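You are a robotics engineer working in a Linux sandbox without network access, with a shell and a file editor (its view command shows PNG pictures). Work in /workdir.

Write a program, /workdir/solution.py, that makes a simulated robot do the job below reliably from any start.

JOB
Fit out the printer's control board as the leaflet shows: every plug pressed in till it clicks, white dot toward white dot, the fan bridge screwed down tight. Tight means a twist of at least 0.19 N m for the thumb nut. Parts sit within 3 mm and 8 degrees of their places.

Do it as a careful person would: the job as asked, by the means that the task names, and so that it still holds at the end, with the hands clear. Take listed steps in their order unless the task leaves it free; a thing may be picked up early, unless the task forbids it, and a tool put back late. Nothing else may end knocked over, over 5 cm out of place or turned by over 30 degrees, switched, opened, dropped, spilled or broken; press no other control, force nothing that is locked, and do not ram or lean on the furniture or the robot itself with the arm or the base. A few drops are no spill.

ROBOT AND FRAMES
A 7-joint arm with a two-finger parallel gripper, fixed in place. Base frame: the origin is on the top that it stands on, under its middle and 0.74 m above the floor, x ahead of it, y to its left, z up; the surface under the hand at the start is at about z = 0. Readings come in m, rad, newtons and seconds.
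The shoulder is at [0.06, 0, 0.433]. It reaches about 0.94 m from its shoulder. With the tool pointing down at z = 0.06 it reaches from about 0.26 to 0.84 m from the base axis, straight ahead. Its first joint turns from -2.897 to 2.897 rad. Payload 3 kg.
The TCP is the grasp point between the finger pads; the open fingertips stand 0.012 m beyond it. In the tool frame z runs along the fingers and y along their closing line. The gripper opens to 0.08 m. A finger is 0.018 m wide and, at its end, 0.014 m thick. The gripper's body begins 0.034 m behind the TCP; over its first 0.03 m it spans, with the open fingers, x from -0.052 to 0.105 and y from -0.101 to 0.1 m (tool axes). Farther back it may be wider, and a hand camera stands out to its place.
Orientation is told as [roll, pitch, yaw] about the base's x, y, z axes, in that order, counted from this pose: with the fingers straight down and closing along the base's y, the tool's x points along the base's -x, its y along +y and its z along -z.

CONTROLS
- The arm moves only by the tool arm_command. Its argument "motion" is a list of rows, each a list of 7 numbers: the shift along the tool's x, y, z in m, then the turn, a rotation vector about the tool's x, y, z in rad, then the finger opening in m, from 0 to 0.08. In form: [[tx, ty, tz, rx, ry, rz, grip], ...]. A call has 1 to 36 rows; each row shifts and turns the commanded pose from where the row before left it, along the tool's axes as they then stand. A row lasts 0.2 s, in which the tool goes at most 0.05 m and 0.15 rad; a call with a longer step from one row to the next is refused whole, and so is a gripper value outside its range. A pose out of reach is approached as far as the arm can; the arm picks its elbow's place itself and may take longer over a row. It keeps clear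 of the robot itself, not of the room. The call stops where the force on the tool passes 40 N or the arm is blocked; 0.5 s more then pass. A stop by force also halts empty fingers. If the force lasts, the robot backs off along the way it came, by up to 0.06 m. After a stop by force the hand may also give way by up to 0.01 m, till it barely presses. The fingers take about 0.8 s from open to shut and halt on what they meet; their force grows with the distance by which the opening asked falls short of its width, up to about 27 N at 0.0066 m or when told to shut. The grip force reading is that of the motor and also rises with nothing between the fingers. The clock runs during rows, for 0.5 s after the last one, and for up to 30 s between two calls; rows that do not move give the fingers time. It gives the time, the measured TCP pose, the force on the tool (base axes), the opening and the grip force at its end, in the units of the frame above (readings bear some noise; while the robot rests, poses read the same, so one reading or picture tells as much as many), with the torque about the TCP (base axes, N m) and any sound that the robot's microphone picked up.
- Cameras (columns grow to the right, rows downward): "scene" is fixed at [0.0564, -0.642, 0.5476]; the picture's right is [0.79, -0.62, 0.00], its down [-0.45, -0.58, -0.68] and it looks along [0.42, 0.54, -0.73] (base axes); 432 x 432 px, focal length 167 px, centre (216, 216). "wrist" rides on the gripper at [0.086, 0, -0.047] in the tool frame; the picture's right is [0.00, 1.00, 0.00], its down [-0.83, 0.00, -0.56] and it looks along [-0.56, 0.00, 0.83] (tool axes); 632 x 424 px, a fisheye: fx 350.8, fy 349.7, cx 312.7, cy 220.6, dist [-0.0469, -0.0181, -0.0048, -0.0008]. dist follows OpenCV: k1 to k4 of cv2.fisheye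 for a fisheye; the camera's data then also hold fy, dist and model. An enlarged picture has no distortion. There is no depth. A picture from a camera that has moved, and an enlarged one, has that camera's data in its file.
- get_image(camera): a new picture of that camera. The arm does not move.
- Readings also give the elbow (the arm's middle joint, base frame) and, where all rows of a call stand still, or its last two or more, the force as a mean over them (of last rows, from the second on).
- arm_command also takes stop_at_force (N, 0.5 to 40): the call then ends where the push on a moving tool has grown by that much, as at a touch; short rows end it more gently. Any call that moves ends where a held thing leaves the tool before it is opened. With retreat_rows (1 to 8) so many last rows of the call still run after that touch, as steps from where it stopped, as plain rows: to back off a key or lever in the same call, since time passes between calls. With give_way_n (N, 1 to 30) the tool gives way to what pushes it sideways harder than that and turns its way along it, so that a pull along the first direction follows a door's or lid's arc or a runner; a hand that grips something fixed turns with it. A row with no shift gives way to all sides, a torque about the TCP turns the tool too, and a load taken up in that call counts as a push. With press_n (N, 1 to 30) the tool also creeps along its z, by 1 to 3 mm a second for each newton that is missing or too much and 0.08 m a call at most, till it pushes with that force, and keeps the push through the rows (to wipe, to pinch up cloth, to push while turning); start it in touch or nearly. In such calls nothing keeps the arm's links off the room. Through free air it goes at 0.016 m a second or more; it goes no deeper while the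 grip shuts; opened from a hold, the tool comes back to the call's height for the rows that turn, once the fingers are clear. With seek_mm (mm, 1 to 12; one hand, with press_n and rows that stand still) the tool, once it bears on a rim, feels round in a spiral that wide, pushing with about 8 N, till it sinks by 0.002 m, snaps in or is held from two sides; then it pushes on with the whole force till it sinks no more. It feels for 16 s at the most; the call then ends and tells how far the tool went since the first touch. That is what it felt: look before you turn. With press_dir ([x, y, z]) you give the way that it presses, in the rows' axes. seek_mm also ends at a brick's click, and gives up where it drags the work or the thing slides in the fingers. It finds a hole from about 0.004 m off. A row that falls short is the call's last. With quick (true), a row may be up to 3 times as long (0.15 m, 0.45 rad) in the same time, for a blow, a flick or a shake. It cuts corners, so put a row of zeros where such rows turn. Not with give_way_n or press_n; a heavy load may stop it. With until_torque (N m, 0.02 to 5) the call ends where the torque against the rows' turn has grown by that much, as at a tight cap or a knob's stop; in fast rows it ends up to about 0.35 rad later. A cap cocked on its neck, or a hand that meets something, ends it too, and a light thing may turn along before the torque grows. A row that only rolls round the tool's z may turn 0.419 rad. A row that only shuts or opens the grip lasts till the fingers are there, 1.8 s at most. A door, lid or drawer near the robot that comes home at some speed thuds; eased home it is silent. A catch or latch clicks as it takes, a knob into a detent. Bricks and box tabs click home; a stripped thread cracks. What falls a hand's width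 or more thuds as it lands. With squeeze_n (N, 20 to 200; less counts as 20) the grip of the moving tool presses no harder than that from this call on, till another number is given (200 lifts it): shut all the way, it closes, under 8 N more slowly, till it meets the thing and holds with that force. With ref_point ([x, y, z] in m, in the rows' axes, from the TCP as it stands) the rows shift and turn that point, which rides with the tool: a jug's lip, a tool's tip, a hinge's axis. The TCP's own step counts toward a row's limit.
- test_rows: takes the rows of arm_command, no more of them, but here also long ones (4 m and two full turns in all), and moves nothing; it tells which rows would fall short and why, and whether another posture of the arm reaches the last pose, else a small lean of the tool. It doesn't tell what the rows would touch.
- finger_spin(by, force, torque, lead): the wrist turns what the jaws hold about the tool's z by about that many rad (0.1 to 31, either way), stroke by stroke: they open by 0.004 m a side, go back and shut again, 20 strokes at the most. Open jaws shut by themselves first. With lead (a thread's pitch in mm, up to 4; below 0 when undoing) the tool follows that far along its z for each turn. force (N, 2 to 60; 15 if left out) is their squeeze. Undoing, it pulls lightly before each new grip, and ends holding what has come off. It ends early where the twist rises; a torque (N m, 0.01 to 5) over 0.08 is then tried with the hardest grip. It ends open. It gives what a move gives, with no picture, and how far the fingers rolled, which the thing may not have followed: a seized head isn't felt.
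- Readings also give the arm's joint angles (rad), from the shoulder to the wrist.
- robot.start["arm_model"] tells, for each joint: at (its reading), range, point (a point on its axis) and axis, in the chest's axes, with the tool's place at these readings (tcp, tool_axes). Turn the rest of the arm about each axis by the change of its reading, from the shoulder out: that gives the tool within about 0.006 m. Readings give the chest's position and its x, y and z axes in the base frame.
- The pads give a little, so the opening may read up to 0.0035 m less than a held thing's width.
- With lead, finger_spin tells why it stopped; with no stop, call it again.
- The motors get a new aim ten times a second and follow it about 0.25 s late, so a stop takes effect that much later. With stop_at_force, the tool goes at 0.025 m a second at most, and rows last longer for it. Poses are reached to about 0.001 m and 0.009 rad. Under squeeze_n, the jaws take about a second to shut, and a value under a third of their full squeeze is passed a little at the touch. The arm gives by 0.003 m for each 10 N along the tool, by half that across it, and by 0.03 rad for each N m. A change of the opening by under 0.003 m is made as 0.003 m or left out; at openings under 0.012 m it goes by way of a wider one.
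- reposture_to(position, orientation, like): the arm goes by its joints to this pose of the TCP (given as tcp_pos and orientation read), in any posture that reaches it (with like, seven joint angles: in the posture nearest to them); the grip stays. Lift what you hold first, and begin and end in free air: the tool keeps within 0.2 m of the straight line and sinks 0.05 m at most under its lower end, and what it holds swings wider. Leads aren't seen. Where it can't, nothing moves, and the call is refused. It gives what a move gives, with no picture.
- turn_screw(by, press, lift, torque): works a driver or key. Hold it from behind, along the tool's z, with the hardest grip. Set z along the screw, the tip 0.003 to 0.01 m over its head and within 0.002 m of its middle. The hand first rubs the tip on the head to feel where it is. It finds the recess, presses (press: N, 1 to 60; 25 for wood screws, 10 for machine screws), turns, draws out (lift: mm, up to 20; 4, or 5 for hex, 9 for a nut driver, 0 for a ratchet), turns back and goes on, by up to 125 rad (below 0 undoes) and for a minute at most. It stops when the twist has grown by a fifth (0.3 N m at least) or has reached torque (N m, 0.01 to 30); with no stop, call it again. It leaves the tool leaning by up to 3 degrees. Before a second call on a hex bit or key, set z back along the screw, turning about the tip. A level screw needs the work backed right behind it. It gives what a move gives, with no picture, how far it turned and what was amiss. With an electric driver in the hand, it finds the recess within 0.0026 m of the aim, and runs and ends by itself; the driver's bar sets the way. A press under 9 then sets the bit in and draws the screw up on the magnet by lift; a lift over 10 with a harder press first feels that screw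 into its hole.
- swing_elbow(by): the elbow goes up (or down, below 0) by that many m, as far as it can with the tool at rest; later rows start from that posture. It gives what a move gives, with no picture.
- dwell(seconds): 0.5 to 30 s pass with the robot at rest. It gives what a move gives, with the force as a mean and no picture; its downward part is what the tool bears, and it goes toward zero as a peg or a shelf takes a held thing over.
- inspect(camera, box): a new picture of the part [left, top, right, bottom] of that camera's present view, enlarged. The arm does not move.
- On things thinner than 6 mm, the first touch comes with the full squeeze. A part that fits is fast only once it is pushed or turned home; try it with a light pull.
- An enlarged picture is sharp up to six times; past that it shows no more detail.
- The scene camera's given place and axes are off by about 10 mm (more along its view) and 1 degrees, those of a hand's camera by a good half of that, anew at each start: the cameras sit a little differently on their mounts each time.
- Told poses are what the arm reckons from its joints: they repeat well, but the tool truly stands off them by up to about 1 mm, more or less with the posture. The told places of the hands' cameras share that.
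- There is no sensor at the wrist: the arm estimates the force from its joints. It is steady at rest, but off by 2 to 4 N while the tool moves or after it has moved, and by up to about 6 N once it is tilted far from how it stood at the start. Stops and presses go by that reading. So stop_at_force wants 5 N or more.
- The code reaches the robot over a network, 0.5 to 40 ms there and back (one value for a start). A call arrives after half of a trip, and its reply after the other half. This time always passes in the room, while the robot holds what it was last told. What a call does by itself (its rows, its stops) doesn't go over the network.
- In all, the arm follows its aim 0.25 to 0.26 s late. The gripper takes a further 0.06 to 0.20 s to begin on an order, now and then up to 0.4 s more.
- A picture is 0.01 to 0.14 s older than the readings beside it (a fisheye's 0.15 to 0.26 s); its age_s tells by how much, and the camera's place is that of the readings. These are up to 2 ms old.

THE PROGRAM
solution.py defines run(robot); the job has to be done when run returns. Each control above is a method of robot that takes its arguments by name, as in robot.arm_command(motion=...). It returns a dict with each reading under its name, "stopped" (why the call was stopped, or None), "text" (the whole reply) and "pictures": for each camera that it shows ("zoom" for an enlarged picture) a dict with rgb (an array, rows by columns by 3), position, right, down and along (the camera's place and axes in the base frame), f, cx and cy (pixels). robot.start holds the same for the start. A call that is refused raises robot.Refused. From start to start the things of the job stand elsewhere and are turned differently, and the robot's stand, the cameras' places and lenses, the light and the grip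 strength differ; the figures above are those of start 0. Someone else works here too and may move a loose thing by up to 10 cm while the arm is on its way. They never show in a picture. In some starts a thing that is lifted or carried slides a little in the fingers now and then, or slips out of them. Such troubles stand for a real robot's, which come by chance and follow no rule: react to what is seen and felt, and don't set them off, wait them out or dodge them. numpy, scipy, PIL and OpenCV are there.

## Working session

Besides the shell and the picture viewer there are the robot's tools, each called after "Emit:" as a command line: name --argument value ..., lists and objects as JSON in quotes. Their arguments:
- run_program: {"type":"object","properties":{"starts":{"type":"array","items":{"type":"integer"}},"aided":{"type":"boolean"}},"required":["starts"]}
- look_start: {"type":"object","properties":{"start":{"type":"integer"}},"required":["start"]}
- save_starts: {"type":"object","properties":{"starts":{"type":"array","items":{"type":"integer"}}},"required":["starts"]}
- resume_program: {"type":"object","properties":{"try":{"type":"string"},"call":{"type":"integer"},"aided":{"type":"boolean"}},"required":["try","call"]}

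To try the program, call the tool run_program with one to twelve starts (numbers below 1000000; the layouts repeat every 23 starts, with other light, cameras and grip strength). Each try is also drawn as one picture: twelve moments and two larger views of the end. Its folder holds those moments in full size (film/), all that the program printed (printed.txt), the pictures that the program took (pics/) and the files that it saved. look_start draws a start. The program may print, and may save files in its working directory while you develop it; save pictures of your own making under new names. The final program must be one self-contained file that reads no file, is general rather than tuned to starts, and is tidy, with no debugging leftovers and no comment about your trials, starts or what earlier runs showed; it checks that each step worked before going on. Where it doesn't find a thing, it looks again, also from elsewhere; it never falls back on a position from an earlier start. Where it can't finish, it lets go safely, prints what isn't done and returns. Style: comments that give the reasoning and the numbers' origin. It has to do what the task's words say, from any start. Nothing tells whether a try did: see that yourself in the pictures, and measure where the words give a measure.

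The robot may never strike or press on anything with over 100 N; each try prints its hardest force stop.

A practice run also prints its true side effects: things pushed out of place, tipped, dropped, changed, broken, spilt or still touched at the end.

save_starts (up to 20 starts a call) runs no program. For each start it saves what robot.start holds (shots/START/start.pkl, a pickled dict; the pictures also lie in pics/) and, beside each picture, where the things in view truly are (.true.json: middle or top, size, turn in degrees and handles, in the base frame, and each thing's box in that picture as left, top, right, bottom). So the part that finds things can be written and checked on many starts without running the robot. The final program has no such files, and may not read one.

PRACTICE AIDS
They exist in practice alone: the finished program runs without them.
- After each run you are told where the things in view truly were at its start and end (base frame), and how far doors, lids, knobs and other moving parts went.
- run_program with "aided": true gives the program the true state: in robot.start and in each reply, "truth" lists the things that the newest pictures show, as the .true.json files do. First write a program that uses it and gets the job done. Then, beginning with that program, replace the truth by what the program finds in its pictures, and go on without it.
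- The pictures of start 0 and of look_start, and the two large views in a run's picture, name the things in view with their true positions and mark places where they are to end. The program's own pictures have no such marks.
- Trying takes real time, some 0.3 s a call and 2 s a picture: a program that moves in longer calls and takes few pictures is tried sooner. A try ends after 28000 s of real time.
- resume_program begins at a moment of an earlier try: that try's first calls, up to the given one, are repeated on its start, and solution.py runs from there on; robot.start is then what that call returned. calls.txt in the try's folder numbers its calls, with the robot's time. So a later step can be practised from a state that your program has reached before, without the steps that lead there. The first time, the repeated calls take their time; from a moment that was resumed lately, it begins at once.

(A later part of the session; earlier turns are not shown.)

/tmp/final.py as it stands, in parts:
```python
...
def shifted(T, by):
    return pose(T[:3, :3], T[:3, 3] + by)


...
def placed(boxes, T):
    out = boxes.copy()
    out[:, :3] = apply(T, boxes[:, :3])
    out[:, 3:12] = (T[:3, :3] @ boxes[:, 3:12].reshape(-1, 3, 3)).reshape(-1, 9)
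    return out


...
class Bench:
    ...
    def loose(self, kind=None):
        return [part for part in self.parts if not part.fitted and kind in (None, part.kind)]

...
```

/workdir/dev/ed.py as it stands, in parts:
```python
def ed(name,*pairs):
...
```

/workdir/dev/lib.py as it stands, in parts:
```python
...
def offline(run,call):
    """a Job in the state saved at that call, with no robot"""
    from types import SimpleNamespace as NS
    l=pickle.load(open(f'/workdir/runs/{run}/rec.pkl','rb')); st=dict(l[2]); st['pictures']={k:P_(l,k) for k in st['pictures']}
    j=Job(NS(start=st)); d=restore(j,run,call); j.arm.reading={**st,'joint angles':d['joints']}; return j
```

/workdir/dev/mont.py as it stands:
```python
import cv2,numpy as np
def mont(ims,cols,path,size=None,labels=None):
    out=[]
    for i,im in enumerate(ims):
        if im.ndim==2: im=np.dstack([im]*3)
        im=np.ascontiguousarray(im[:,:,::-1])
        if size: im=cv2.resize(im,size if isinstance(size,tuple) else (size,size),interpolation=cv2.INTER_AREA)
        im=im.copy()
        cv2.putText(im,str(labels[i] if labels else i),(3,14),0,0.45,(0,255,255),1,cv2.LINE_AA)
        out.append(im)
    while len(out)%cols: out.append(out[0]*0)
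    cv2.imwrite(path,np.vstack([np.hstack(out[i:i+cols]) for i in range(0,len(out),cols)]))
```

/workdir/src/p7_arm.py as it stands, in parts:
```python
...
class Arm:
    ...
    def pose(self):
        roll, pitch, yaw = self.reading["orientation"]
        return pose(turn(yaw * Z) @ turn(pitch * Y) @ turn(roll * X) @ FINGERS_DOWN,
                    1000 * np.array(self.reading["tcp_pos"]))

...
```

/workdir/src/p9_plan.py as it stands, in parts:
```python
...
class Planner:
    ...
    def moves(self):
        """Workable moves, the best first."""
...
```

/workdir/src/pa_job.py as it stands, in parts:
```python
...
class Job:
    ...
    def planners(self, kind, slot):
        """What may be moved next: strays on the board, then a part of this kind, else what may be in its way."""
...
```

```bash
cd /workdir; sed -n 241,460p src/pa_job.py
```

```text
            arm.line(shifted(there, (depth + 3) * Z))
            left = arm.feel(shifted(there, -2 * Z), 1.5) - 2
            DEBUG("tap", left=left, off=step_between(home, arm.pose)[:3], force=arm.force, heard=arm.heard)

    def plug_in(self, move, home, depth, left):
        """Press a plug home till it clicks."""
        arm, thin = self.arm, not self.part.kind.lean
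        if thin:
            self.find_socket(home, depth, left)
        if move.grasp[2, 2] < -0.95:
            arm.press(PUSH, **({"seek_mm": 3} if left > depth - 2 and not thin else {}))
        else:
            # A leaning hand is close to the board, so its push is limited by distance. The shift
            # to the side lets the plug come upright as it goes in.
            arm.shift((home[2, 3] - 5 - arm.aim[2, 3]) * Z - 12 * move.goal[:3, 2] * [1, 1, 0], 1, stop_at_force=22)
        DEBUG("press", off=step_between(home, arm.pose)[:3], force=arm.force, heard=arm.heard, stopped=arm.reading["stopped"])
        entered = arm.pose[2, 3] - home[2, 3] < depth - 1.5
        if not arm.clicked and not entered:
            raise Mishap(f"the {self.part.kind.name} didn't go into its socket")
        self.let_go(arm.width + 8)
        self.straighten()
        for force in (26, 31, 36):
            if not arm.clicked:
                self.press_top(force)
                self.straighten()
        if not arm.clicked:
            raise Mishap(f"the {self.part.kind.name} didn't click")

    def hover_square(self, T, height, turns=(0, 90, 180, 270)):
        """Bring the hand upright over a fitted part's pose; gives the tool's pose with the fingertips at that height."""
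        arm, obstacles, options = self.arm, self.bench.obstacles(), []
        for a in turns:
            tool = T @ pose(about(Z, a) @ FINGERS_DOWN, (height + TIP) * Z)
            posture, cost = arm.best_posture(tool, obstacles)
            if posture is not None and gap(placed(arm.body(), shifted(tool, 2 * Z)), obstacles) > 0:
                options.append((cost, tool, posture))
        if not options:
            raise Mishap("there is no room for the hand over the board")
        _, tool, posture = min(options, key=lambda option: option[0])
        self.hover(tool, posture)
        return tool

    def see_plugged(self):
        """The axis of the plug that stands in its socket under the hand; None if it doesn't show there."""
        part, kind = self.part, self.part.kind
        view = self.bench.picture(surroundings(kind, part.T, 12))
        view.screens += [(BOARD, self.bench.board)] + self.bench.neighbours(part)
        guesses = [slide(kind.shape, part.T @ pose(about(Y, a), Z), view, 4) for a in ((0,) if kind.lean else (-5, 0, 5))]
        rating, T = best_first(rated_fit(kind, guess, view, COARSE + FINE, (0.3, 20)) for guess in guesses)[0]
        DEBUG("plugged", view, kind, T, ratings=[rating], off=step_between(part.T, T)[:3], lean=angle_between(T[:3, 2], Z), true=[t["tilt"] for t in view.truth if t["name"].endswith(kind.name)])
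        return T[:3, 2] if rating > 0.9 and angle_between(T[:3, 2], Z) < 20 and norm(step_between(part.T, T)[:2]) < 3.5 else None

    def straighten(self):
        """Look at a plug, and right and press it if need be: it can lean by 10 degrees in its socket, and stays so."""
        arm, part, kind = self.arm, self.part, self.part.kind
        opening, pivot = 2 * kind.shape.high[1] + 9, apply(part.T, 2.5 * Z)
        for _ in range(3):
            arm.set_grip(opening)
            tool = self.hover_square(part.T @ pose(p=kind.boxes[-1, 1] * Y), kind.height - 9, (0, 180))
            axis = self.see_plugged()
            if axis is None or (arm.clicked and angle_between(axis, Z) < 4):
                return
            R = swing(Z, axis)
            if arm.feel(pose(R, pivot - R @ pivot) @ tool) < 2.5:
                arm.set_grip(0)
                arm.line(tool, 1, stop_at_force=2 * TOUCH)
                arm.press(10 if arm.clicked else PUSH)
                DEBUG("right", off=step_between(tool, arm.pose)[:3], force=arm.force, heard=arm.heard, width=arm.width)
            self.let_go(opening)

    def press_top(self, force):
        """Press the shut fingertips on a plug that is in its socket but hasn't clicked.

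        Fingers that slid off under that force would strike the board. So the plug must be seen to
        stand straight, and the hand must not drift while the force builds up.
        """
        arm, kind = self.arm, self.part.kind
        arm.set_grip(0)
        tool = self.hover_square(self.part.T, kind.height)
        axis = self.see_plugged()
        if axis is None or angle_between(axis, Z) > 10:
            raise Mishap(f"the {kind.name} stands askew in its socket")
        arm.feel(shifted(tool, 8 * Z))
        arm.line(shifted(tool, -3 * Z), 1, stop_at_force=TOUCH)
        touch = arm.pose
        while not arm.clicked and arm.force[2] < force and arm.aim[2, 3] > tool[2, 3] - 0.4 * force:
            if arm.shift(-2 * Z, 0.7, stop_at_force=12) or norm(step_between(touch, arm.pose)[:2]) > 3:
                break
            DEBUG("push", off=step_between(tool, arm.pose)[:3], force=arm.force, heard=arm.heard)
        DEBUG("top", off=step_between(tool, arm.pose)[:3], force=arm.force, heard=arm.heard)
        self.rise()

    def roll(self, rows, **options):
        """Rows of (degrees about the tool's z, opening)."""
        return self.arm.call("arm_command", motion=[[0, 0, 0, 0, 0, math.radians(a), grip / 1000] for a, grip in rows], **options)

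    def spin_nut(self, strokes):
        """Turn the nut stroke by stroke, on which the pads slip once it is tight; gives whether it then resists enough."""
        arm, free = self.arm, 33        # 4 mm clear of the nut on each side
        arm.set_grip(free)
        start = self.hover_square(self.part.T, 6.5, (0, 180)) @ pose(about(Z, -STROKE / 2))
        arm.line(arm.over(start))
        stroke = [(0, 0)] + [(STROKE / 4, 0)] * 4 + [(0, free)] + [(-STROKE / 4, free)] * 4 + [(0, free)]
        # The last rows set the joints going the way of the test, as their friction shifts the reading.
        stopped = True
        for rows in [stroke * 3] * (strokes // 3) + [[(9, free)] * 2 + [(0, 0)] * 2]:
            if stopped and arm.feel(start) > 2.5:
                raise Mishap("the fingers didn't get down to the thumb nut")
            stopped = self.roll(rows, squeeze_n=NUT_SQUEEZE)
        stopped = self.roll([(4, 0)] * 4, until_torque=TIGHT)
        DEBUG("spin", stopped=stopped, off=step_between(start, arm.pose), heard=arm.heard, width=arm.width)
        arm.aim = arm.pose
        arm.rest(squeeze_n=200)
        self.rise()
        return "torque grew" in (stopped or "")

    def screw_down(self):
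        """Screw the nut down till it is tight, and feel that it then sits on the bridge."""
        arm, part = self.arm, self.part
        part.T[2, 3] = self.bench.board[2, 3] + BRIDGE_SEAT + 4
        arm.line(arm.aim @ pose(about(Z, STROKE)))      # the thread takes
        self.let_go(arm.width + 9)
        for strokes in (33, 6, 12, 33):                 # the thread's six turns take 31
            tight = self.spin_nut(strokes)
            arm.set_grip(0)
            top = self.hover_square(part.T, NUT.height)
            arm.feel(shifted(top, 8 * Z))
            height = arm.feel(shifted(top, -4 * Z), 1) - 4
            DEBUG("top", off=step_between(top, arm.pose)[:3], force=arm.force, heard=arm.heard)
            self.rise()
            if height < -3:
                raise Mishap("the thumb nut isn't on its post")
            if tight and height < 2:
                return
        self.loose_nuts += 1

    # The whole

    def recover(self):
        """After a mishap: put down what is still held, and look at what lies there now."""
        arm, bench, part = self.arm, self.bench, self.part
        where = (part.middle if part in bench.loose() and self.in_hand is None else arm.pose[:3, 3]) * [1, 1, 0]
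        self.rise()
        if self.in_hand is not None and arm.width > 0.6:
            part.T = arm.pose @ self.in_hand
            self.set_down(Planner(bench, part, part.T).way_out(inverse(self.in_hand), arm.width))
        elif part in bench.parts and self.in_hand is not None:
            bench.parts.remove(part)
        arm.load, self.in_hand = np.zeros((0, 16)), None
        arm.open_wide()
        if bench.floor_at(where) == BOARD_TOP:
            bench.scan(bench.check_board())
        else:
            bench.look_at(where, 330, straight_down(X))
            bench.scan(bench.picture())

    def advance(self, kind, place, depth):
        """Make one move toward a step; gives whether the step is done."""
        self.bench.search(kind)
        if not self.bench.loose(kind):
            raise Lost(f"the {kind.name} is nowhere to be seen")
        for planner in self.planners(kind, self.bench.board @ pose(p=place)):
            move = self.approach(planner)
            if move:
                with self.trying(move):
                    self.take(move)
                if move.purpose is FIT:
                    self.fit_part(planner, move, depth)
                else:
                    self.set_down(move)
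                return move.purpose is FIT
        self.part = self.bench.loose(kind)[0]
        self.bench.look_closely(self.part)
        self.bench.refit(self.part)
        raise Lost(f"there is no way to take the {kind.name}")

    def do_step(self, kind, place, depth):
        troubles, recovered = [], 0
        for _ in range(30):
            try:
                if recovered < len(troubles):
                    self.recover()
                    recovered = len(troubles)
                if self.advance(kind, place, depth):
                    return
            except Mishap as mishap:
                DEBUG("MISHAP", text=str(mishap), at=self.arm.pose[:3, 3], t=self.arm.reading["t"])
                troubles.append(mishap)
                if len(troubles) > 10 or sum(isinstance(trouble, Lost) for trouble in troubles) > 2:
                    raise
        raise Mishap(f"the {kind.name} can't be brought to its place")

    def work(self):
        self.bench.survey()
        DEBUG("START", count=[len(self.bench.loose(kind)) for kind in KINDS], t=self.arm.reading["t"])
        for step in STEPS:
            self.do_step(*step)
            self.done += 1
            DEBUG("DONE", kind=step[0], t=self.arm.reading["t"])

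    def withdraw(self):
        """Lower what is still held till it touches and let it go; lift the hand clear."""
        arm = self.arm
        if self.in_hand is not None:
            arm.feel(shifted(arm.aim, -arm.aim[2, 3] * Z))
            self.let_go(arm.width + 16)
        self.rise()
        arm.travel(shifted(arm.aim, 80 * Z))


def run(robot):
    job = Job(robot)
    try:
        job.work()
    except Mishap as mishap:
        print(f"Not finished, as {mishap}. Not fitted: " + ", ".join(kind.name for kind, _, _ in STEPS[job.done:]))
    if job.loose_nuts:
        print(f"Not finished: {job.loose_nuts} of the thumb nuts didn't get tight.")
    with contextlib.suppress(Mishap):
        job.withdraw()
```

```bash
cd /workdir; cat src/p5_view.py src/p6_find.py
```

```text
# ----------------------------------------------------------------------------------------------
# Pictures, and fitting a shape's edges to them
# ----------------------------------------------------------------------------------------------

class View:
    """A picture with its camera. `mount` corrects the told camera pose, `gains` its colours."""

    def __init__(self, picture, mount=np.eye(4), gains=None):
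        self.rgb = np.ascontiguousarray(picture["rgb"], np.uint8)
        u, _, vt = np.linalg.svd(np.array([picture[k] for k in ("right", "down", "along")]).T)
        self.told = pose(u @ vt, 1000 * np.array(picture["position"]))
        self.f = np.array([picture["f"], picture.get("fy", picture["f"])])
        self.centre = np.array([picture["cx"], picture["cy"]])
        self.dist = picture.get("dist")
        self.screens = []           # (shape, pose) of things that may hide what is looked for
        self.backdrop = {}          # for a colour, the mask of where the bench itself has it
        self.gains = white_balance(self.rgb) if gains is None else gains
        burnt = cv2.inRange(self.rgb, (0, 0, 0), (244, 244, 244))[..., None] == 0     # gains would tint these
        self.smooth = cv2.GaussianBlur(np.where(burnt, self.rgb, self.rgb * self.gains), (0, 0), 0.7)
        self.size = np.array(self.rgb.shape[1::-1])
        self.remount(mount)

    def remount(self, mount):
        self.T = self.told @ mount
        self.eye = self.T[:3, 3]

    def _stretch(self, angle):
        return 1 + sum(k * angle ** (2 * i + 2) for i, k in enumerate(self.dist))

    def project(self, points):
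        q = (np.asarray(points) - self.eye) @ self.T[:3, :3]
        if self.dist is None:
            return self.centre + self.f * q[..., :2] / np.maximum(q[..., 2:], 1e-3)
        r = norm(q[..., :2], axis=-1, keepdims=True) + 1e-9
        angle = np.arctan2(r, q[..., 2:])
        return self.centre + self.f * q[..., :2] / r * angle * self._stretch(np.minimum(angle, 1.2))

    def rays(self, pixels):
        q = (np.asarray(pixels, float) - self.centre) / self.f
        depth = np.ones_like(q[..., :1])
        if self.dist is not None:
            angle = r = norm(q, axis=-1, keepdims=True) + 1e-9
            for _ in range(12):
                angle = r / self._stretch(np.minimum(angle, 1.2))
            q, depth = q / r * np.sin(angle), np.cos(angle)
        return unit(np.concatenate([q, depth], -1)) @ self.T[:3, :3].T

    def on_level(self, pixels, z):
        """Where the rays through these pixels meet the level z."""
        rays = self.rays(pixels)
        return self.eye + rays * (z - self.eye[2]) / np.minimum(rays[..., 2:], -1e-3)

    def shows(self, points, border=3):
        """Which points are inside the picture and not behind a screen."""
        u = self.project(points)
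        seen = ((u >= border) & (u < self.size - border)).all(-1)
        for shape, T in self.screens:
            back = inverse(T)
            seen[seen] = ~shape.hides(apply(back, points[seen]), apply(back, self.eye))
        return seen

    def shadow(self, shape, T, grown=0):
        """Mask of the pixels that the shape covers, grown by so many pixels."""
        mask = np.zeros(self.size[::-1], np.uint8)
        for span in shape.spans:
            corners = apply(T, shape.corners[span])
            # Points between the corners too, as the fisheye bends straight edges.
            between = [corners + share * (corners[:, None] - corners) for share in (0.15, 0.3, 0.5)]
            points = np.reshape(between, (-1, 3)) if len(corners) <= 8 else corners
            points = points[(points - self.eye) @ self.T[:3, 2] > 5]
            if len(points) > 2:
                polygon = cv2.convexHull(self.project(points).round().astype(np.int32))
                cv2.fillConvexPoly(mask, polygon, 1)
                cv2.polylines(mask, [polygon], True, 1, 1 + 2 * grown)
        return mask > 0

    def open(self):
        """Mask of the pixels that no screen covers, within the lens's circle."""
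        mask = np.ones(self.size[::-1], bool)
        if self.dist is not None:
            rows, columns = np.indices(mask.shape)
            mask = np.hypot(columns - self.centre[0], rows - self.centre[1]) < 0.95 * self.f[0]
        for shape, T in self.screens:
            mask &= ~self.shadow(shape, T, 3)
        return mask

    def masks(self):
        return colour_masks(self.smooth)

    def votes(self, points, colour):
        """For each point: 1 where the picture has that colour, -1 where another, 0 where unseen."""
        pixels = self.project(points).round()
        inside = np.clip(pixels, 0, self.size - 1).astype(int)
        at = inside[..., 1], inside[..., 0]
        return ((pixels == inside).all(-1) & self.open[at]) * (2 * self.masks[colour][at].astype(np.int8) - 1)

    def tensor(self):
        """Colour gradient products (xx, xy, yy), in units of the picture's grain."""
        # The root lets edges between dark faces count about as much as bright ones.
        image = cv2.GaussianBlur(np.sqrt(self.rgb.astype(np.float32) + 12), (0, 0), 0.9)
        gx, gy = cv2.Sobel(image, cv2.CV_32F, 1, 0), cv2.Sobel(image, cv2.CV_32F, 0, 1)
        add = np.ones((1, 3), np.float32)
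        products = cv2.merge([cv2.transform(p, add) for p in (gx * gx, gx * gy, gy * gy)])
        grain = np.percentile(products[::5, ::5, 0] + products[::5, ::5, 2], 40)
        return products / np.float32(grain + 0.03)

    def edges_near(self, pixels, normals, sigma):
        """Along each normal: the offset of the picture's edge nearby, and how sure it is (0..1)."""
        reach = int(2.5 * sigma) + 2
        offsets = np.arange(-reach, reach + 1, dtype=np.float32)
        normals = normals.astype(np.float32)
        grid = pixels[:, None].astype(np.float32) + offsets[:, None] * normals[:, None]
        xx, xy, yy = cv2.split(cv2.remap(self.tensor, grid, None, cv2.INTER_LINEAR))
        nx, ny = normals[:, :1], normals[:, 1:]
        across = np.maximum(nx * nx * xx + 2 * nx * ny * xy + ny * ny * yy, 0)
        # An edge that runs over 25 degrees off the model's counts for nothing.
        power = np.maximum(across - 4.6 * (xx + yy - across), 0)[:, 1:-1]
        r = np.sqrt(across)
        left, here, right = r[:, :-2], r[:, 1:-1], r[:, 2:]
        peak = (here >= left) & (here > right)
        at = offsets[1:-1] + peak * 0.5 * (right - left) / np.maximum(2 * here - left - right, 1e-6)
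        weight = peak * power / (power + 12) * np.exp(-0.5 * (at / sigma) ** 2)
        sharpened = weight * weight
        return (sharpened * at).sum(1) / (sharpened.sum(1) + 1e-9), weight.max(1)


def shown_edges(shape, T, view):
    eye = apply(inverse(T), view.eye)
    index = shape.facing_edges(eye)
    index = index[view.shows(apply(T, shape.points[index]))]
    return index[~shape.hides(shape.points[index], eye)]


def match_edges(shape, T, view, index, sigma):
    """Look for the edge samples `index` within about sigma mm of where the pose T puts them.

    Gives their places, the direction across each edge as the camera sees it, how far along that
    direction the picture has the edge (mm), and how sure that is.
    """
    points = apply(T, shape.points[index])
    sight = points - view.eye
    across = unit(np.cross(sight, shape.tangents[index] @ T[:3, :3].T))
    pixels = view.project(points)
    normals = unit(across @ view.T[:3, :2])
    scale = np.maximum(((view.project(points + 0.1 * across) - pixels) * normals).sum(1) * 10, 0.1)
    offset, sure = view.edges_near(pixels, normals, max(1.0, sigma * float(np.median(scale))))
    return points, across, offset / scale, sure


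def slide(shape, T, view, reach, depth=0):
    """Shift T to where most of its edges show: up to `reach` mm across the line of sight, `depth` along it."""
    index = shown_edges(shape, T, view)
    if len(index) < 12:
        return T
    index = index[::1 + len(index) // 200]
    points = apply(T, shape.points[index])
    nx, ny = unit(np.cross(points - view.eye, shape.tangents[index] @ T[:3, :3].T) @ view.T[:3, :2]).T
    sight = swing(Z, points.mean(0) - view.eye)
    pixels = view.project(points)
    rates = view.project(points + sight.T[:, None]) - pixels
    steps = np.linspace(-reach, reach, 31)
    shifts = np.array(list(itertools.product(steps, steps, np.unique(np.linspace(-depth, depth, 7)))))
    grid = (pixels + np.tensordot(shifts, rates, 1)).astype(np.float32)
    pitch = norm(rates[0], axis=1).mean() * reach / 15
    strength = view.tensor[..., :1] + view.tensor[..., 2:]
    field = cv2.GaussianBlur(view.tensor / (strength + 25), (0, 0), max(0.5, 0.6 * pitch))
    xx, xy, yy = cv2.split(cv2.remap(field, grid, None, cv2.INTER_LINEAR))
    across = xx @ (nx * nx) + 2 * xy @ (nx * ny) + yy @ (ny * ny)
    return shifted(T, sight @ shifts[(2 * across - (xx + yy).sum(1)).argmax()])


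def fit(shape, T, views, sigmas, prior=None):
    """Move the pose T till the shape's edges lie on those of the pictures.

    The search narrows through `sigmas` (mm). `prior` is a pose and a 6x6 weight that holds the
    fit to it where the pictures tell little. Each camera but the last may shift a little, as told
    places scatter by some 0.3 mm. Gives the pose and the share of edges found.
    """
    size = 3 + 3 * len(views)
    slips, score = np.zeros((len(views), 3)), 0.0
    for i, sigma in enumerate(sigmas):
        if i % 3 == 0:
            shown = [shown_edges(shape, T, view) for view in views]
        H, g, found = np.zeros((size + 3, size + 3)), np.zeros(size + 3), []
        for k, (view, index) in enumerate(zip(views, shown)):
            if len(index):
                points, across, offset, sure = match_edges(shape, shifted(T, slips[k]), view, index, sigma)
                J = np.c_[across, np.cross(points - T[:3, 3], across), across]
                columns = np.r_[0:6, 6 + 3 * k:9 + 3 * k]
                H[np.ix_(columns, columns)] += J.T @ (J * sure[:, None])
                g[columns] += J.T @ (sure * offset)
                found.append(sure)
        if sum(map(len, found)) < 12:
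            return T, 0.0
        H[6:, 6:] += 8 * np.eye(size - 3)
        g[6:] -= 8 * slips.ravel()
        if prior:
            H[:6, :6] += prior[1]
            g[:6] += prior[1] @ step_between(T, prior[0])
        # While matches are loose, damping keeps the badly seen directions from running away.
        H[:6, :6] += np.diag([1, 1, 1, 100, 100, 100]) * (0.01 + 2 * min(sigma, 1) ** 2)
        step = np.linalg.solve(H[:size, :size], g[:size])
        T, score = nudged(T, step[:6]), float(np.concatenate(found).mean())
        slips[:-1] += step[6:].reshape(-1, 3)
    return T, score
# ----------------------------------------------------------------------------------------------
# Colours, and finding a part's pose with no first guess
# ----------------------------------------------------------------------------------------------

# Hue (degrees), its tolerance and the least saturation of the colours, once the picture is
# balanced so that the table has TABLE_COLOUR. The table has the heat sinks' hue, but is paler.
TABLE_COLOUR = np.array([100.0, 121, 142])
HUES = {"blue": (220, 18, 0.52), "purple": (272, 26, 0.3), "yellow": (47, 15, 0.32),
        "orange": (20, 11, 0.35), "red": (353, 15, 0.22), "green": (128, 22, 0.2),
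        "teal": (177, 13, 0.3), "pcb": (138, 32, 0.2)}


def white_balance(rgb):
    """A camera's colour gains, from a wide picture: the table is the bluest large thing in it."""
    pixels = cv2.blur(np.array(rgb, np.float32), (3, 3))[::3, ::3].reshape(-1, 3)
    pixels = pixels[pixels.min(1) > 35]
    blueness = pixels[:, 2] / pixels[:, 0]
    table = np.median(pixels[abs(np.log(blueness / np.percentile(blueness, 90))) < 0.12], axis=0)
    return (TABLE_COLOUR / table * table[1] / TABLE_COLOUR[1]).astype(np.float32)


def colour_masks(rgb):
    """Masks of the named colours in a balanced picture."""
    rgb = rgb.astype(np.float32) + 0.5
    hue, saturation, value = cv2.split(cv2.cvtColor(rgb, cv2.COLOR_RGB2HSV))
    tinted = value * saturation > 11
    masks = {name: (abs((hue - middle + 180) % 360 - 180) < span) & (saturation > least) & tinted
             for name, (middle, span, least) in HUES.items()}
    plain = ~np.any(list(masks.values()), axis=0)
    masks["table"] = plain & (rgb[..., 2] > 1.15 * rgb[..., 0]) & (abs(hue - 208) < 30) & (value > 32)
    masks["black"] = plain & ~masks["table"] & (value < 95)
    masks["white"] = plain & ~masks["table"] & (value > 65)
    return masks


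def place_flat(views, tests, low, high, frame=np.eye(4)):
    """Where a large thing stands: the pose on the table that best passes colour tests.

    A test is (points, colour, weight); x, y and the turn are tried between `low` and `high` in
    `frame`, at random and then ever nearer the best. Gives the pose and its score.
    """
    def score(trials):
        R, total = frame[:3, :3] @ spin_z(np.radians(trials[:, 2])), 0
        for points, colour, weight in tests:
            points = points @ R.transpose(0, 2, 1) + apply(frame, trials * [1, 1, 0])[:, None]
            votes = sum(view.votes(points, colour) for view in views)
            total = total + weight * (votes > 0).mean(1)
        return total

    random = np.random.default_rng(0)
    trials, spread = random.uniform(low, high, (12000, 3)), (np.array(high) - low) / 25
    for _ in range(7):
        best = trials[np.argsort(-score(trials))[:60]]
        trials = np.vstack([best, np.repeat(best, 15, axis=0) + random.normal(size=(900, 3)) * spread])
        spread = spread * 0.6
    return frame @ pose(about(Z, best[0, 2]), best[0] * [1, 1, 0]), score(best[:1])[0]


def rim(w, d, z, count=7):
    """Points round a w by d rectangle."""
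    corners = outline(w, d)
    return stack(*[(corners + share * (np.roll(corners, 1, 0) - corners), z) for share in np.arange(count) / count])


def sight_board(views, near, within):
    tests = [(np.vstack([rim(205, 125, 10, 5), rim(120, 20, 10, 3)]), "pcb", 0.6), (rim(240, 160, 5, 5), "pcb", -0.2),
             (rim(290, 205, 0, 5), "table", 0.2)]
    return place_flat(views, tests, (*(near[:2] - within), 0), (*(near[:2] + within), 180))


def sight_leaflet(views, board):
    def face(half, shares):
        return np.array([share * LEAFLET_RIDGE + x * X for x in half for share in shares])

    inside = np.vstack([face(np.linspace(-200, 200, 13), [0.015, 0.07]), face((-202, -185, 185, 202), (0.15, 0.3, 0.5))])
    outside = np.vstack([face(np.linspace(-200, 200, 13), [0]) - 5 * Y, face((-217, 217), (0.02, 0.08, 0.15, 0.25))])
    tests = [(inside, "white", 0.3), (inside, "table", -0.7), (outside, "table", 0.7)]
    return place_flat(views, tests, (-300, 90, -45), (300, 400, 45), level(board))


def sight_holder(views, board, side):
    inside = np.vstack([rim(180, 120, 6), rim(140, 90, 6, 3)])
    tests = [(inside, "white", 0.6), (inside, "table", -0.6), (rim(198, 138, 0), "table", 0.4)]
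    return place_flat(views, tests, (side * 290 - 110, -160, -40), (side * 290 + 110, 160, 40), level(board))


def sphere(n):
    """n directions spread evenly."""
    z = 1 - (2 * np.arange(n) + 1) / n
    a = np.arange(n) * math.pi * (3 - math.sqrt(5))
    return np.c_[np.sqrt(1 - z * z) * np.cos(a), np.sqrt(1 - z * z) * np.sin(a), z]


@functools.cache
class Gallery:
    """Small colour-label pictures of a shape from all sides, centred on its main colour."""

    SIZE = 40

    def __init__(self, kind):
        self.shape = shape = kind.shape
        main = kind.main
        self.colours = sorted(set(shape.colours) - {"any"}, key=lambda name: (name != main, name))
        self.pitch = 1.2 * norm(shape.high - shape.low) / self.SIZE
        steps = (np.arange(self.SIZE) - (self.SIZE - 1) / 2) * self.pitch
        self.grid = np.stack([*np.meshgrid(steps, steps), np.zeros((self.SIZE,) * 2)], -1).reshape(-1, 3)
        self.sides = [swing(Z, direction) for direction in sphere(260)]
        self.anchors, pictures = [], []
        for R in self.sides:
            anchor = shape.middle
            for _ in range(2):
                origins = anchor + self.grid @ R.T
                labels = self.labels(origins, np.tile(R[:, 2], (len(origins), 1)))
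                centred, anchor = anchor, origins[labels[0]].mean(0) if labels[0].any() else anchor
            self.anchors.append(centred)
            pictures.append(labels.ravel())
        self.pictures = np.array(pictures, np.float32)

    def labels(self, origins, directions):
        names = np.array(self.shape.colours + [""])[self.shape.first_hit(origins, directions)]
        return np.array([names == name for name in self.colours])

    def sampled(self, view, points):
        """The view's colours at these points, like labels(); a half where it may be the bench that shows."""
        column, row = np.clip(view.project(points).round(), 0, view.size - 1).astype(int).reshape(-1, self.SIZE ** 2, 2).T
        seen = np.stack([view.masks[name][row, column].T for name in self.colours], 1).astype(np.float32)
        if self.colours[0] in view.backdrop:
            seen[:, 0] *= 1 - 0.5 * view.backdrop[self.colours[0]][row, column].T
        return seen

    def guesses(self, view, centre, count):
        """The most different poses that explain the blob of the main colour round `centre`."""
        frames = [swing(Z, centre - view.eye) @ about(Z, a) for a in range(0, 360, 8)]
        seen = self.sampled(view, centre + np.array([self.grid @ F.T for F in frames]))
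        weight = np.where(np.arange(len(self.colours)) == 0, 1, 0.6)[:, None].astype(np.float32)
        scores = self.pictures @ ((seen - np.float32(0.5)) * weight).reshape(len(frames), -1).T
        found = []
        for flat in np.argsort(-scores, axis=None)[:600]:
            i, j = divmod(flat, len(frames))
            R = frames[j] @ self.sides[i].T
            if all(np.trace(R.T @ T[:3, :3]) < 1 + 2 * math.cos(math.radians(22)) for T in found):
                found.append(pose(R, centre - R @ self.anchors[i]))
                if len(found) == count:
                    break
        return found

    def agreement(self, T, view):
        """How well the shape at T explains the view's colours (0..1)."""
        centre = apply(T, self.shape.middle)
        points = centre + self.grid @ swing(Z, centre - view.eye).T
        shown = view.shows(points)
        want = self.labels(apply(inverse(T), points), unit(points - view.eye) @ T[:3, :3]) & shown
        seen = self.sampled(view, points)[0] * shown
        return (want * seen).sum() / max((want.any(0) | (seen[0] == 1)).sum(), 1)


def mark_seen(kind, T, view):
    """1 if the part's white dot shows where the pose T puts it, -1 if it ought to but doesn't, else 0."""
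    if kind.mark is None:
        return 0
    mark = T @ kind.mark
    spot = apply(mark, [0.2 * Z])
    if (unit(view.eye - spot[0]) @ mark[:3, 2] < 0.25 or not view.shows(spot)[0]
            or kind.shape.hides(apply(inverse(T), spot), apply(inverse(T), view.eye))[0]):
        return 0
    points = apply(mark, stack((circle(0.7, sides=12), 0), (circle(2.4, sides=12), 0)))
    palest = cv2.remap(view.smooth, view.project(points)[None].astype(np.float32), None, cv2.INTER_LINEAR)[0].min(1)
    return 1 if np.median(palest[:12]) > 1.25 * np.median(palest[12:]) + 8 else -1


COARSE, FINE = (1.5, 1.2, 1, 0.8, 0.6, 0.5), (0.5, 0.4, 0.3, 0.2, 0.15, 0.15)


def rated_fit(kind, T, view, sigmas, hold=(0.02, 2)):
    """Fit a part, and rate it by its edges, its colours and its dot: about 1.5 for a sure match.

    `hold` are the weights that keep its place and its turn near T's.
    """
    T, edges = fit(kind.shape, T, [view], sigmas, (T, np.diag(np.repeat(hold, 3))))
    return edges + Gallery(kind).agreement(T, view) + 0.08 * mark_seen(kind, T, view), T


def best_first(results):
    return sorted(results, key=lambda result: -result[0])


def right_way_round(kind, rating, T, view):
    """Only small things tell a part's sides apart, so the poses that look alike get a trial of their own."""
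    others = [T @ other for other in kind.lookalikes]
    others.sort(key=lambda other: -Gallery(kind).agreement(other, view) - 0.08 * mark_seen(kind, other, view))
    return best_first([(rating, T)] + [rated_fit(kind, other, view, COARSE[1:] + FINE) for other in others[:9]])[0]


def plain_pose(kind, T):
    """Of a round part's equal poses, the one whose x axis is most nearly up; a spacer is never upside down."""
    if kind is SPACER and T[2, 2] < 0:
        T = T @ pose(about(X, 180), kind.height * Z)
    return T @ pose(about(Z, heading(T[2]))) if kind.round else T


def grounded(kind, T, eye, floor):
    """T moved along the line of sight till the part rests at the height `floor`."""
    sight = apply(T, kind.shape.middle) - eye
    return shifted(T, sight * (floor - apply(T, kind.shape.corners)[:, 2].min()) / sight[2])


def recognise(kind, view, point, floor):
    """Rating and pose of the best match of this kind near a point, resting at about the height `floor`."""
    mask = view.masks[kind.main] & ~view.backdrop.get(kind.main, np.False_)
    rows, columns = np.nonzero(mask[::3, ::3])
    sight = unit(point - view.eye)
    rays = view.rays(3 * np.c_[columns, rows])
    spots = view.eye + rays * norm(point - view.eye) / (rays @ sight)[:, None]
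    spots = spots[view.shows(spots)]
    for _ in range(3):
        near = norm(spots - point, axis=1) < 1.1 * kind.radius
        if near.sum() < 10:
            return 0.0, None
        point = spots[near].mean(0)
    guesses = [grounded(kind, T, view.eye, floor) for T in Gallery(kind).guesses(view, point, 4 if kind.round else 9)]
    if kind.round:
        guesses.append(slide(kind.shape, grounded(kind, pose(p=point - kind.shape.middle), view.eye, floor), view, 10))
    results = best_first(rated_fit(kind, T, view, COARSE) for T in guesses)
    results = best_first(rated_fit(kind, T, view, FINE) for _, T in results[:3])
    return right_way_round(kind, *results[0], view)
```

```bash
cd /workdir; cat dev/sol_dev.py; cat dev/sm.sh; cat dev/t_off.py; cat dev/t_end.py; cat dev/ed.py; df -h /workdir | tail -1; du -sh runs
```

```text
import sys,time,traceback; sys.path.insert(0,'/workdir/dev')
import lib
from lib import *
def run(robot):
    out=sys.stdout; sys.stdout=open('log.txt','w'); t0=time.time()
    robot=Rec(robot); J=lib.Job; jobs=[]
    def make(r):
        j=J(r); jobs.append(j); lib._dbg.update(on=True,robot=robot,arm=j.arm,job=j); return j
    lib.Job=make
    try: lib.run(robot)
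    except Exception: traceback.print_exc(file=sys.stdout); print('CRASH')
    try: audit(robot,jobs[0])
    except Exception: traceback.print_exc(file=sys.stdout)
    print('END done',jobs[0].done,'real',round(time.time()-t0),'cpu',round(time.process_time()),'calls',robot.n)
    sys.stdout.flush(); sys.stdout=out
#!/bin/bash
# sm.sh RUNNUMBER : summary of each start
for d in /workdir/runs/$1_start*; do echo "== $(basename $d)"; grep -E "START|MISHAP|END|CRASH|Error|Not fin${2:+|$2}" $d/log.txt | sed 's/  */ /g; s/\[ /[/g; s/text=//; s/\.[0-9][0-9]*//g' | cut -c1-${W:-170}; done
from lib import *
np.set_printoptions(precision=2,suppress=True,linewidth=200)
j=offline(sys.argv[1],int(sys.argv[2])); b=j.bench; kind,place,depth=STEPS[j.done]
print(kind.name,[(p.kind.name,p.middle.round(),p.T[2,:3]) for p in b.loose(kind)])
t=time.time()
for pl in j.planners(kind,b.board@pose(p=place)):
    ms=list(itertools.islice(pl.moves(),int(sys.argv[3]) if len(sys.argv)>3 else 5))
    print(pl.part.kind.name,'aside',pl.aside,'slack',pl.slack,len(ms),round(time.time()-t,1))
    for m in ms: print('  ',m.purpose,round(m.cost,1),m.lean,round(m.width,1),round(m.opening),m.grasp[:3,3],m.tool[2,:3],m.tool[:3,3])
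    if ms: break
"""t_end.py RUNNO: offsets and tilts of the fitted parts from the last truths"""
from lib import *
import glob
for f in sorted(glob.glob(f'/workdir/runs/{sys.argv[1]}_*/rec.pkl')):
    L=[l[2]['truth'] for l in rec(f.split('/')[-2]) if l[2].get('truth')]
    if L: print(f.split('/')[-2],[(t['name'][:8],t['tilt']) for t in L[-1] if t['tilt']>2 and t['centre'][2]>.019])
def ed(name,*pairs):
    import glob
    p=glob.glob(f'/workdir/src/{name}*.py')[0]; s=open(p).read()
    for a,b in zip(pairs[::2],pairs[1::2]):
        if isinstance(a,tuple):
            i=s.index(a[0]); j=s.index(a[1],i) if a[1] else len(s); s=s[:i]+b+s[j:]
        else:
            assert s.count(a)==1,(s.count(a),a); s=s.replace(a,b)
    open(p,'w').write(s)
/dev/vda        252G  6.9G   75G   9% /
5.5G	runs
```

```bash
cd /workdir/dev; cat > t_pert.py <<'E'
from lib import *
np.set_printoptions(precision=2,suppress=True,linewidth=200)
rng=np.random.default_rng(0)
for k in range(int(sys.argv[3])):
    j=offline(sys.argv[1],int(sys.argv[2])); b=j.bench; kind,place,depth=STEPS[j.done]
    for p in b.loose(kind): p.T=shifted(p.T,np.r_[rng.uniform(-2.5,2.5,2),0]*(k>0))
    for pl in j.planners(kind,b.board@pose(p=place)):
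        ms=list(itertools.islice(pl.moves(),1))
        if ms: break
    print(pl.part.kind.name,pl.part.middle,pl.aside,pl.slack,[(m.purpose,round(m.cost,1),m.tool[2,:3],[round(gap(placed(o[None],m.tool),TRUNK,60),1) for o in OUTRIGGERS]) for m in ms])
E
python t_pert.py 033_start14 402 8
python - <<'E'
from ed import ed
ed('p7',"""        if gap(placed(OUTRIGGERS, T), TRUNK) < 21:      # the robot won't bring them nearer
""","""        # The robot keeps the camera and the block opposite to it this far from its trunk.
        if any(gap(piece[None], TRUNK, least) < least for piece, least in zip(placed(OUTRIGGERS, T), (27, 19))):
""")
E
python t_pert.py 033_start14 402 8
```

```text
green plug [165.25  38.57   7.55] False 1.5 [('shift', np.float64(22.7), array([-0.59, -0.  , -0.81]), [60, np.float64(22.7)])]
green plug [162.96  36.15   7.55] False 3 []
green plug [166.82  40.63   7.55] False 0.0 [('shift', np.float64(22.5), array([-0.59,  0.  , -0.81]), [60, np.float64(26.9)])]
green plug [165.78  39.71   7.55] False 1.5 [('shift', np.float64(22.7), array([-0.59, -0.  , -0.81]), [60, np.float64(23.3)])]
green plug [165.47  40.74   7.55] False 1.5 [('shift', np.float64(22.7), array([-0.59, -0.  , -0.81]), [60, np.float64(23.1)])]
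green plug [166.83  36.08   7.55] False 0.0 [('shift', np.float64(22.5), array([-0.59,  0.  , -0.81]), [60, np.float64(26.0)])]
green plug [167.04  36.24   7.55] False 0.0 [('shift', np.float64(22.5), array([-0.59,  0.  , -0.81]), [60, np.float64(26.2)])]
green plug [166.4   36.95   7.55] False 0.0 [('shift', np.float64(22.8), array([-0.59,  0.  , -0.81]), [60, np.float64(25.7)])]
green plug [165.25  38.57   7.55] False 0.0 [('shift', np.float64(22.8), array([-0.59, -0.  , -0.81]), [60, np.float64(19.2)])]
green plug [162.96  36.15   7.55] False 3 []
green plug [166.82  40.63   7.55] False 0.0 [('shift', np.float64(22.5), array([-0.59,  0.  , -0.81]), [60, np.float64(26.9)])]
green plug [165.78  39.71   7.55] False 0.0 [('shift', np.float64(22.8), array([-0.59, -0.  , -0.81]), [60, np.float64(19.8)])]
green plug [165.47  40.74   7.55] False 0.0 [('shift', np.float64(22.8), array([-0.59, -0.  , -0.81]), [60, np.float64(19.5)])]
green plug [166.83  36.08   7.55] False 0.0 [('shift', np.float64(22.5), array([-0.59,  0.  , -0.81]), [60, np.float64(26.0)])]
green plug [167.04  36.24   7.55] False 0.0 [('shift', np.float64(22.5), array([-0.59,  0.  , -0.81]), [60, np.float64(26.2)])]
green plug [166.4   36.95   7.55] False 0.0 [('shift', np.float64(22.8), array([-0.59,  0.  , -0.81]), [60, np.float64(25.7)])]
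```

```bash
cd /workdir; python dev/build.py dev
```

```text
(no output)
```

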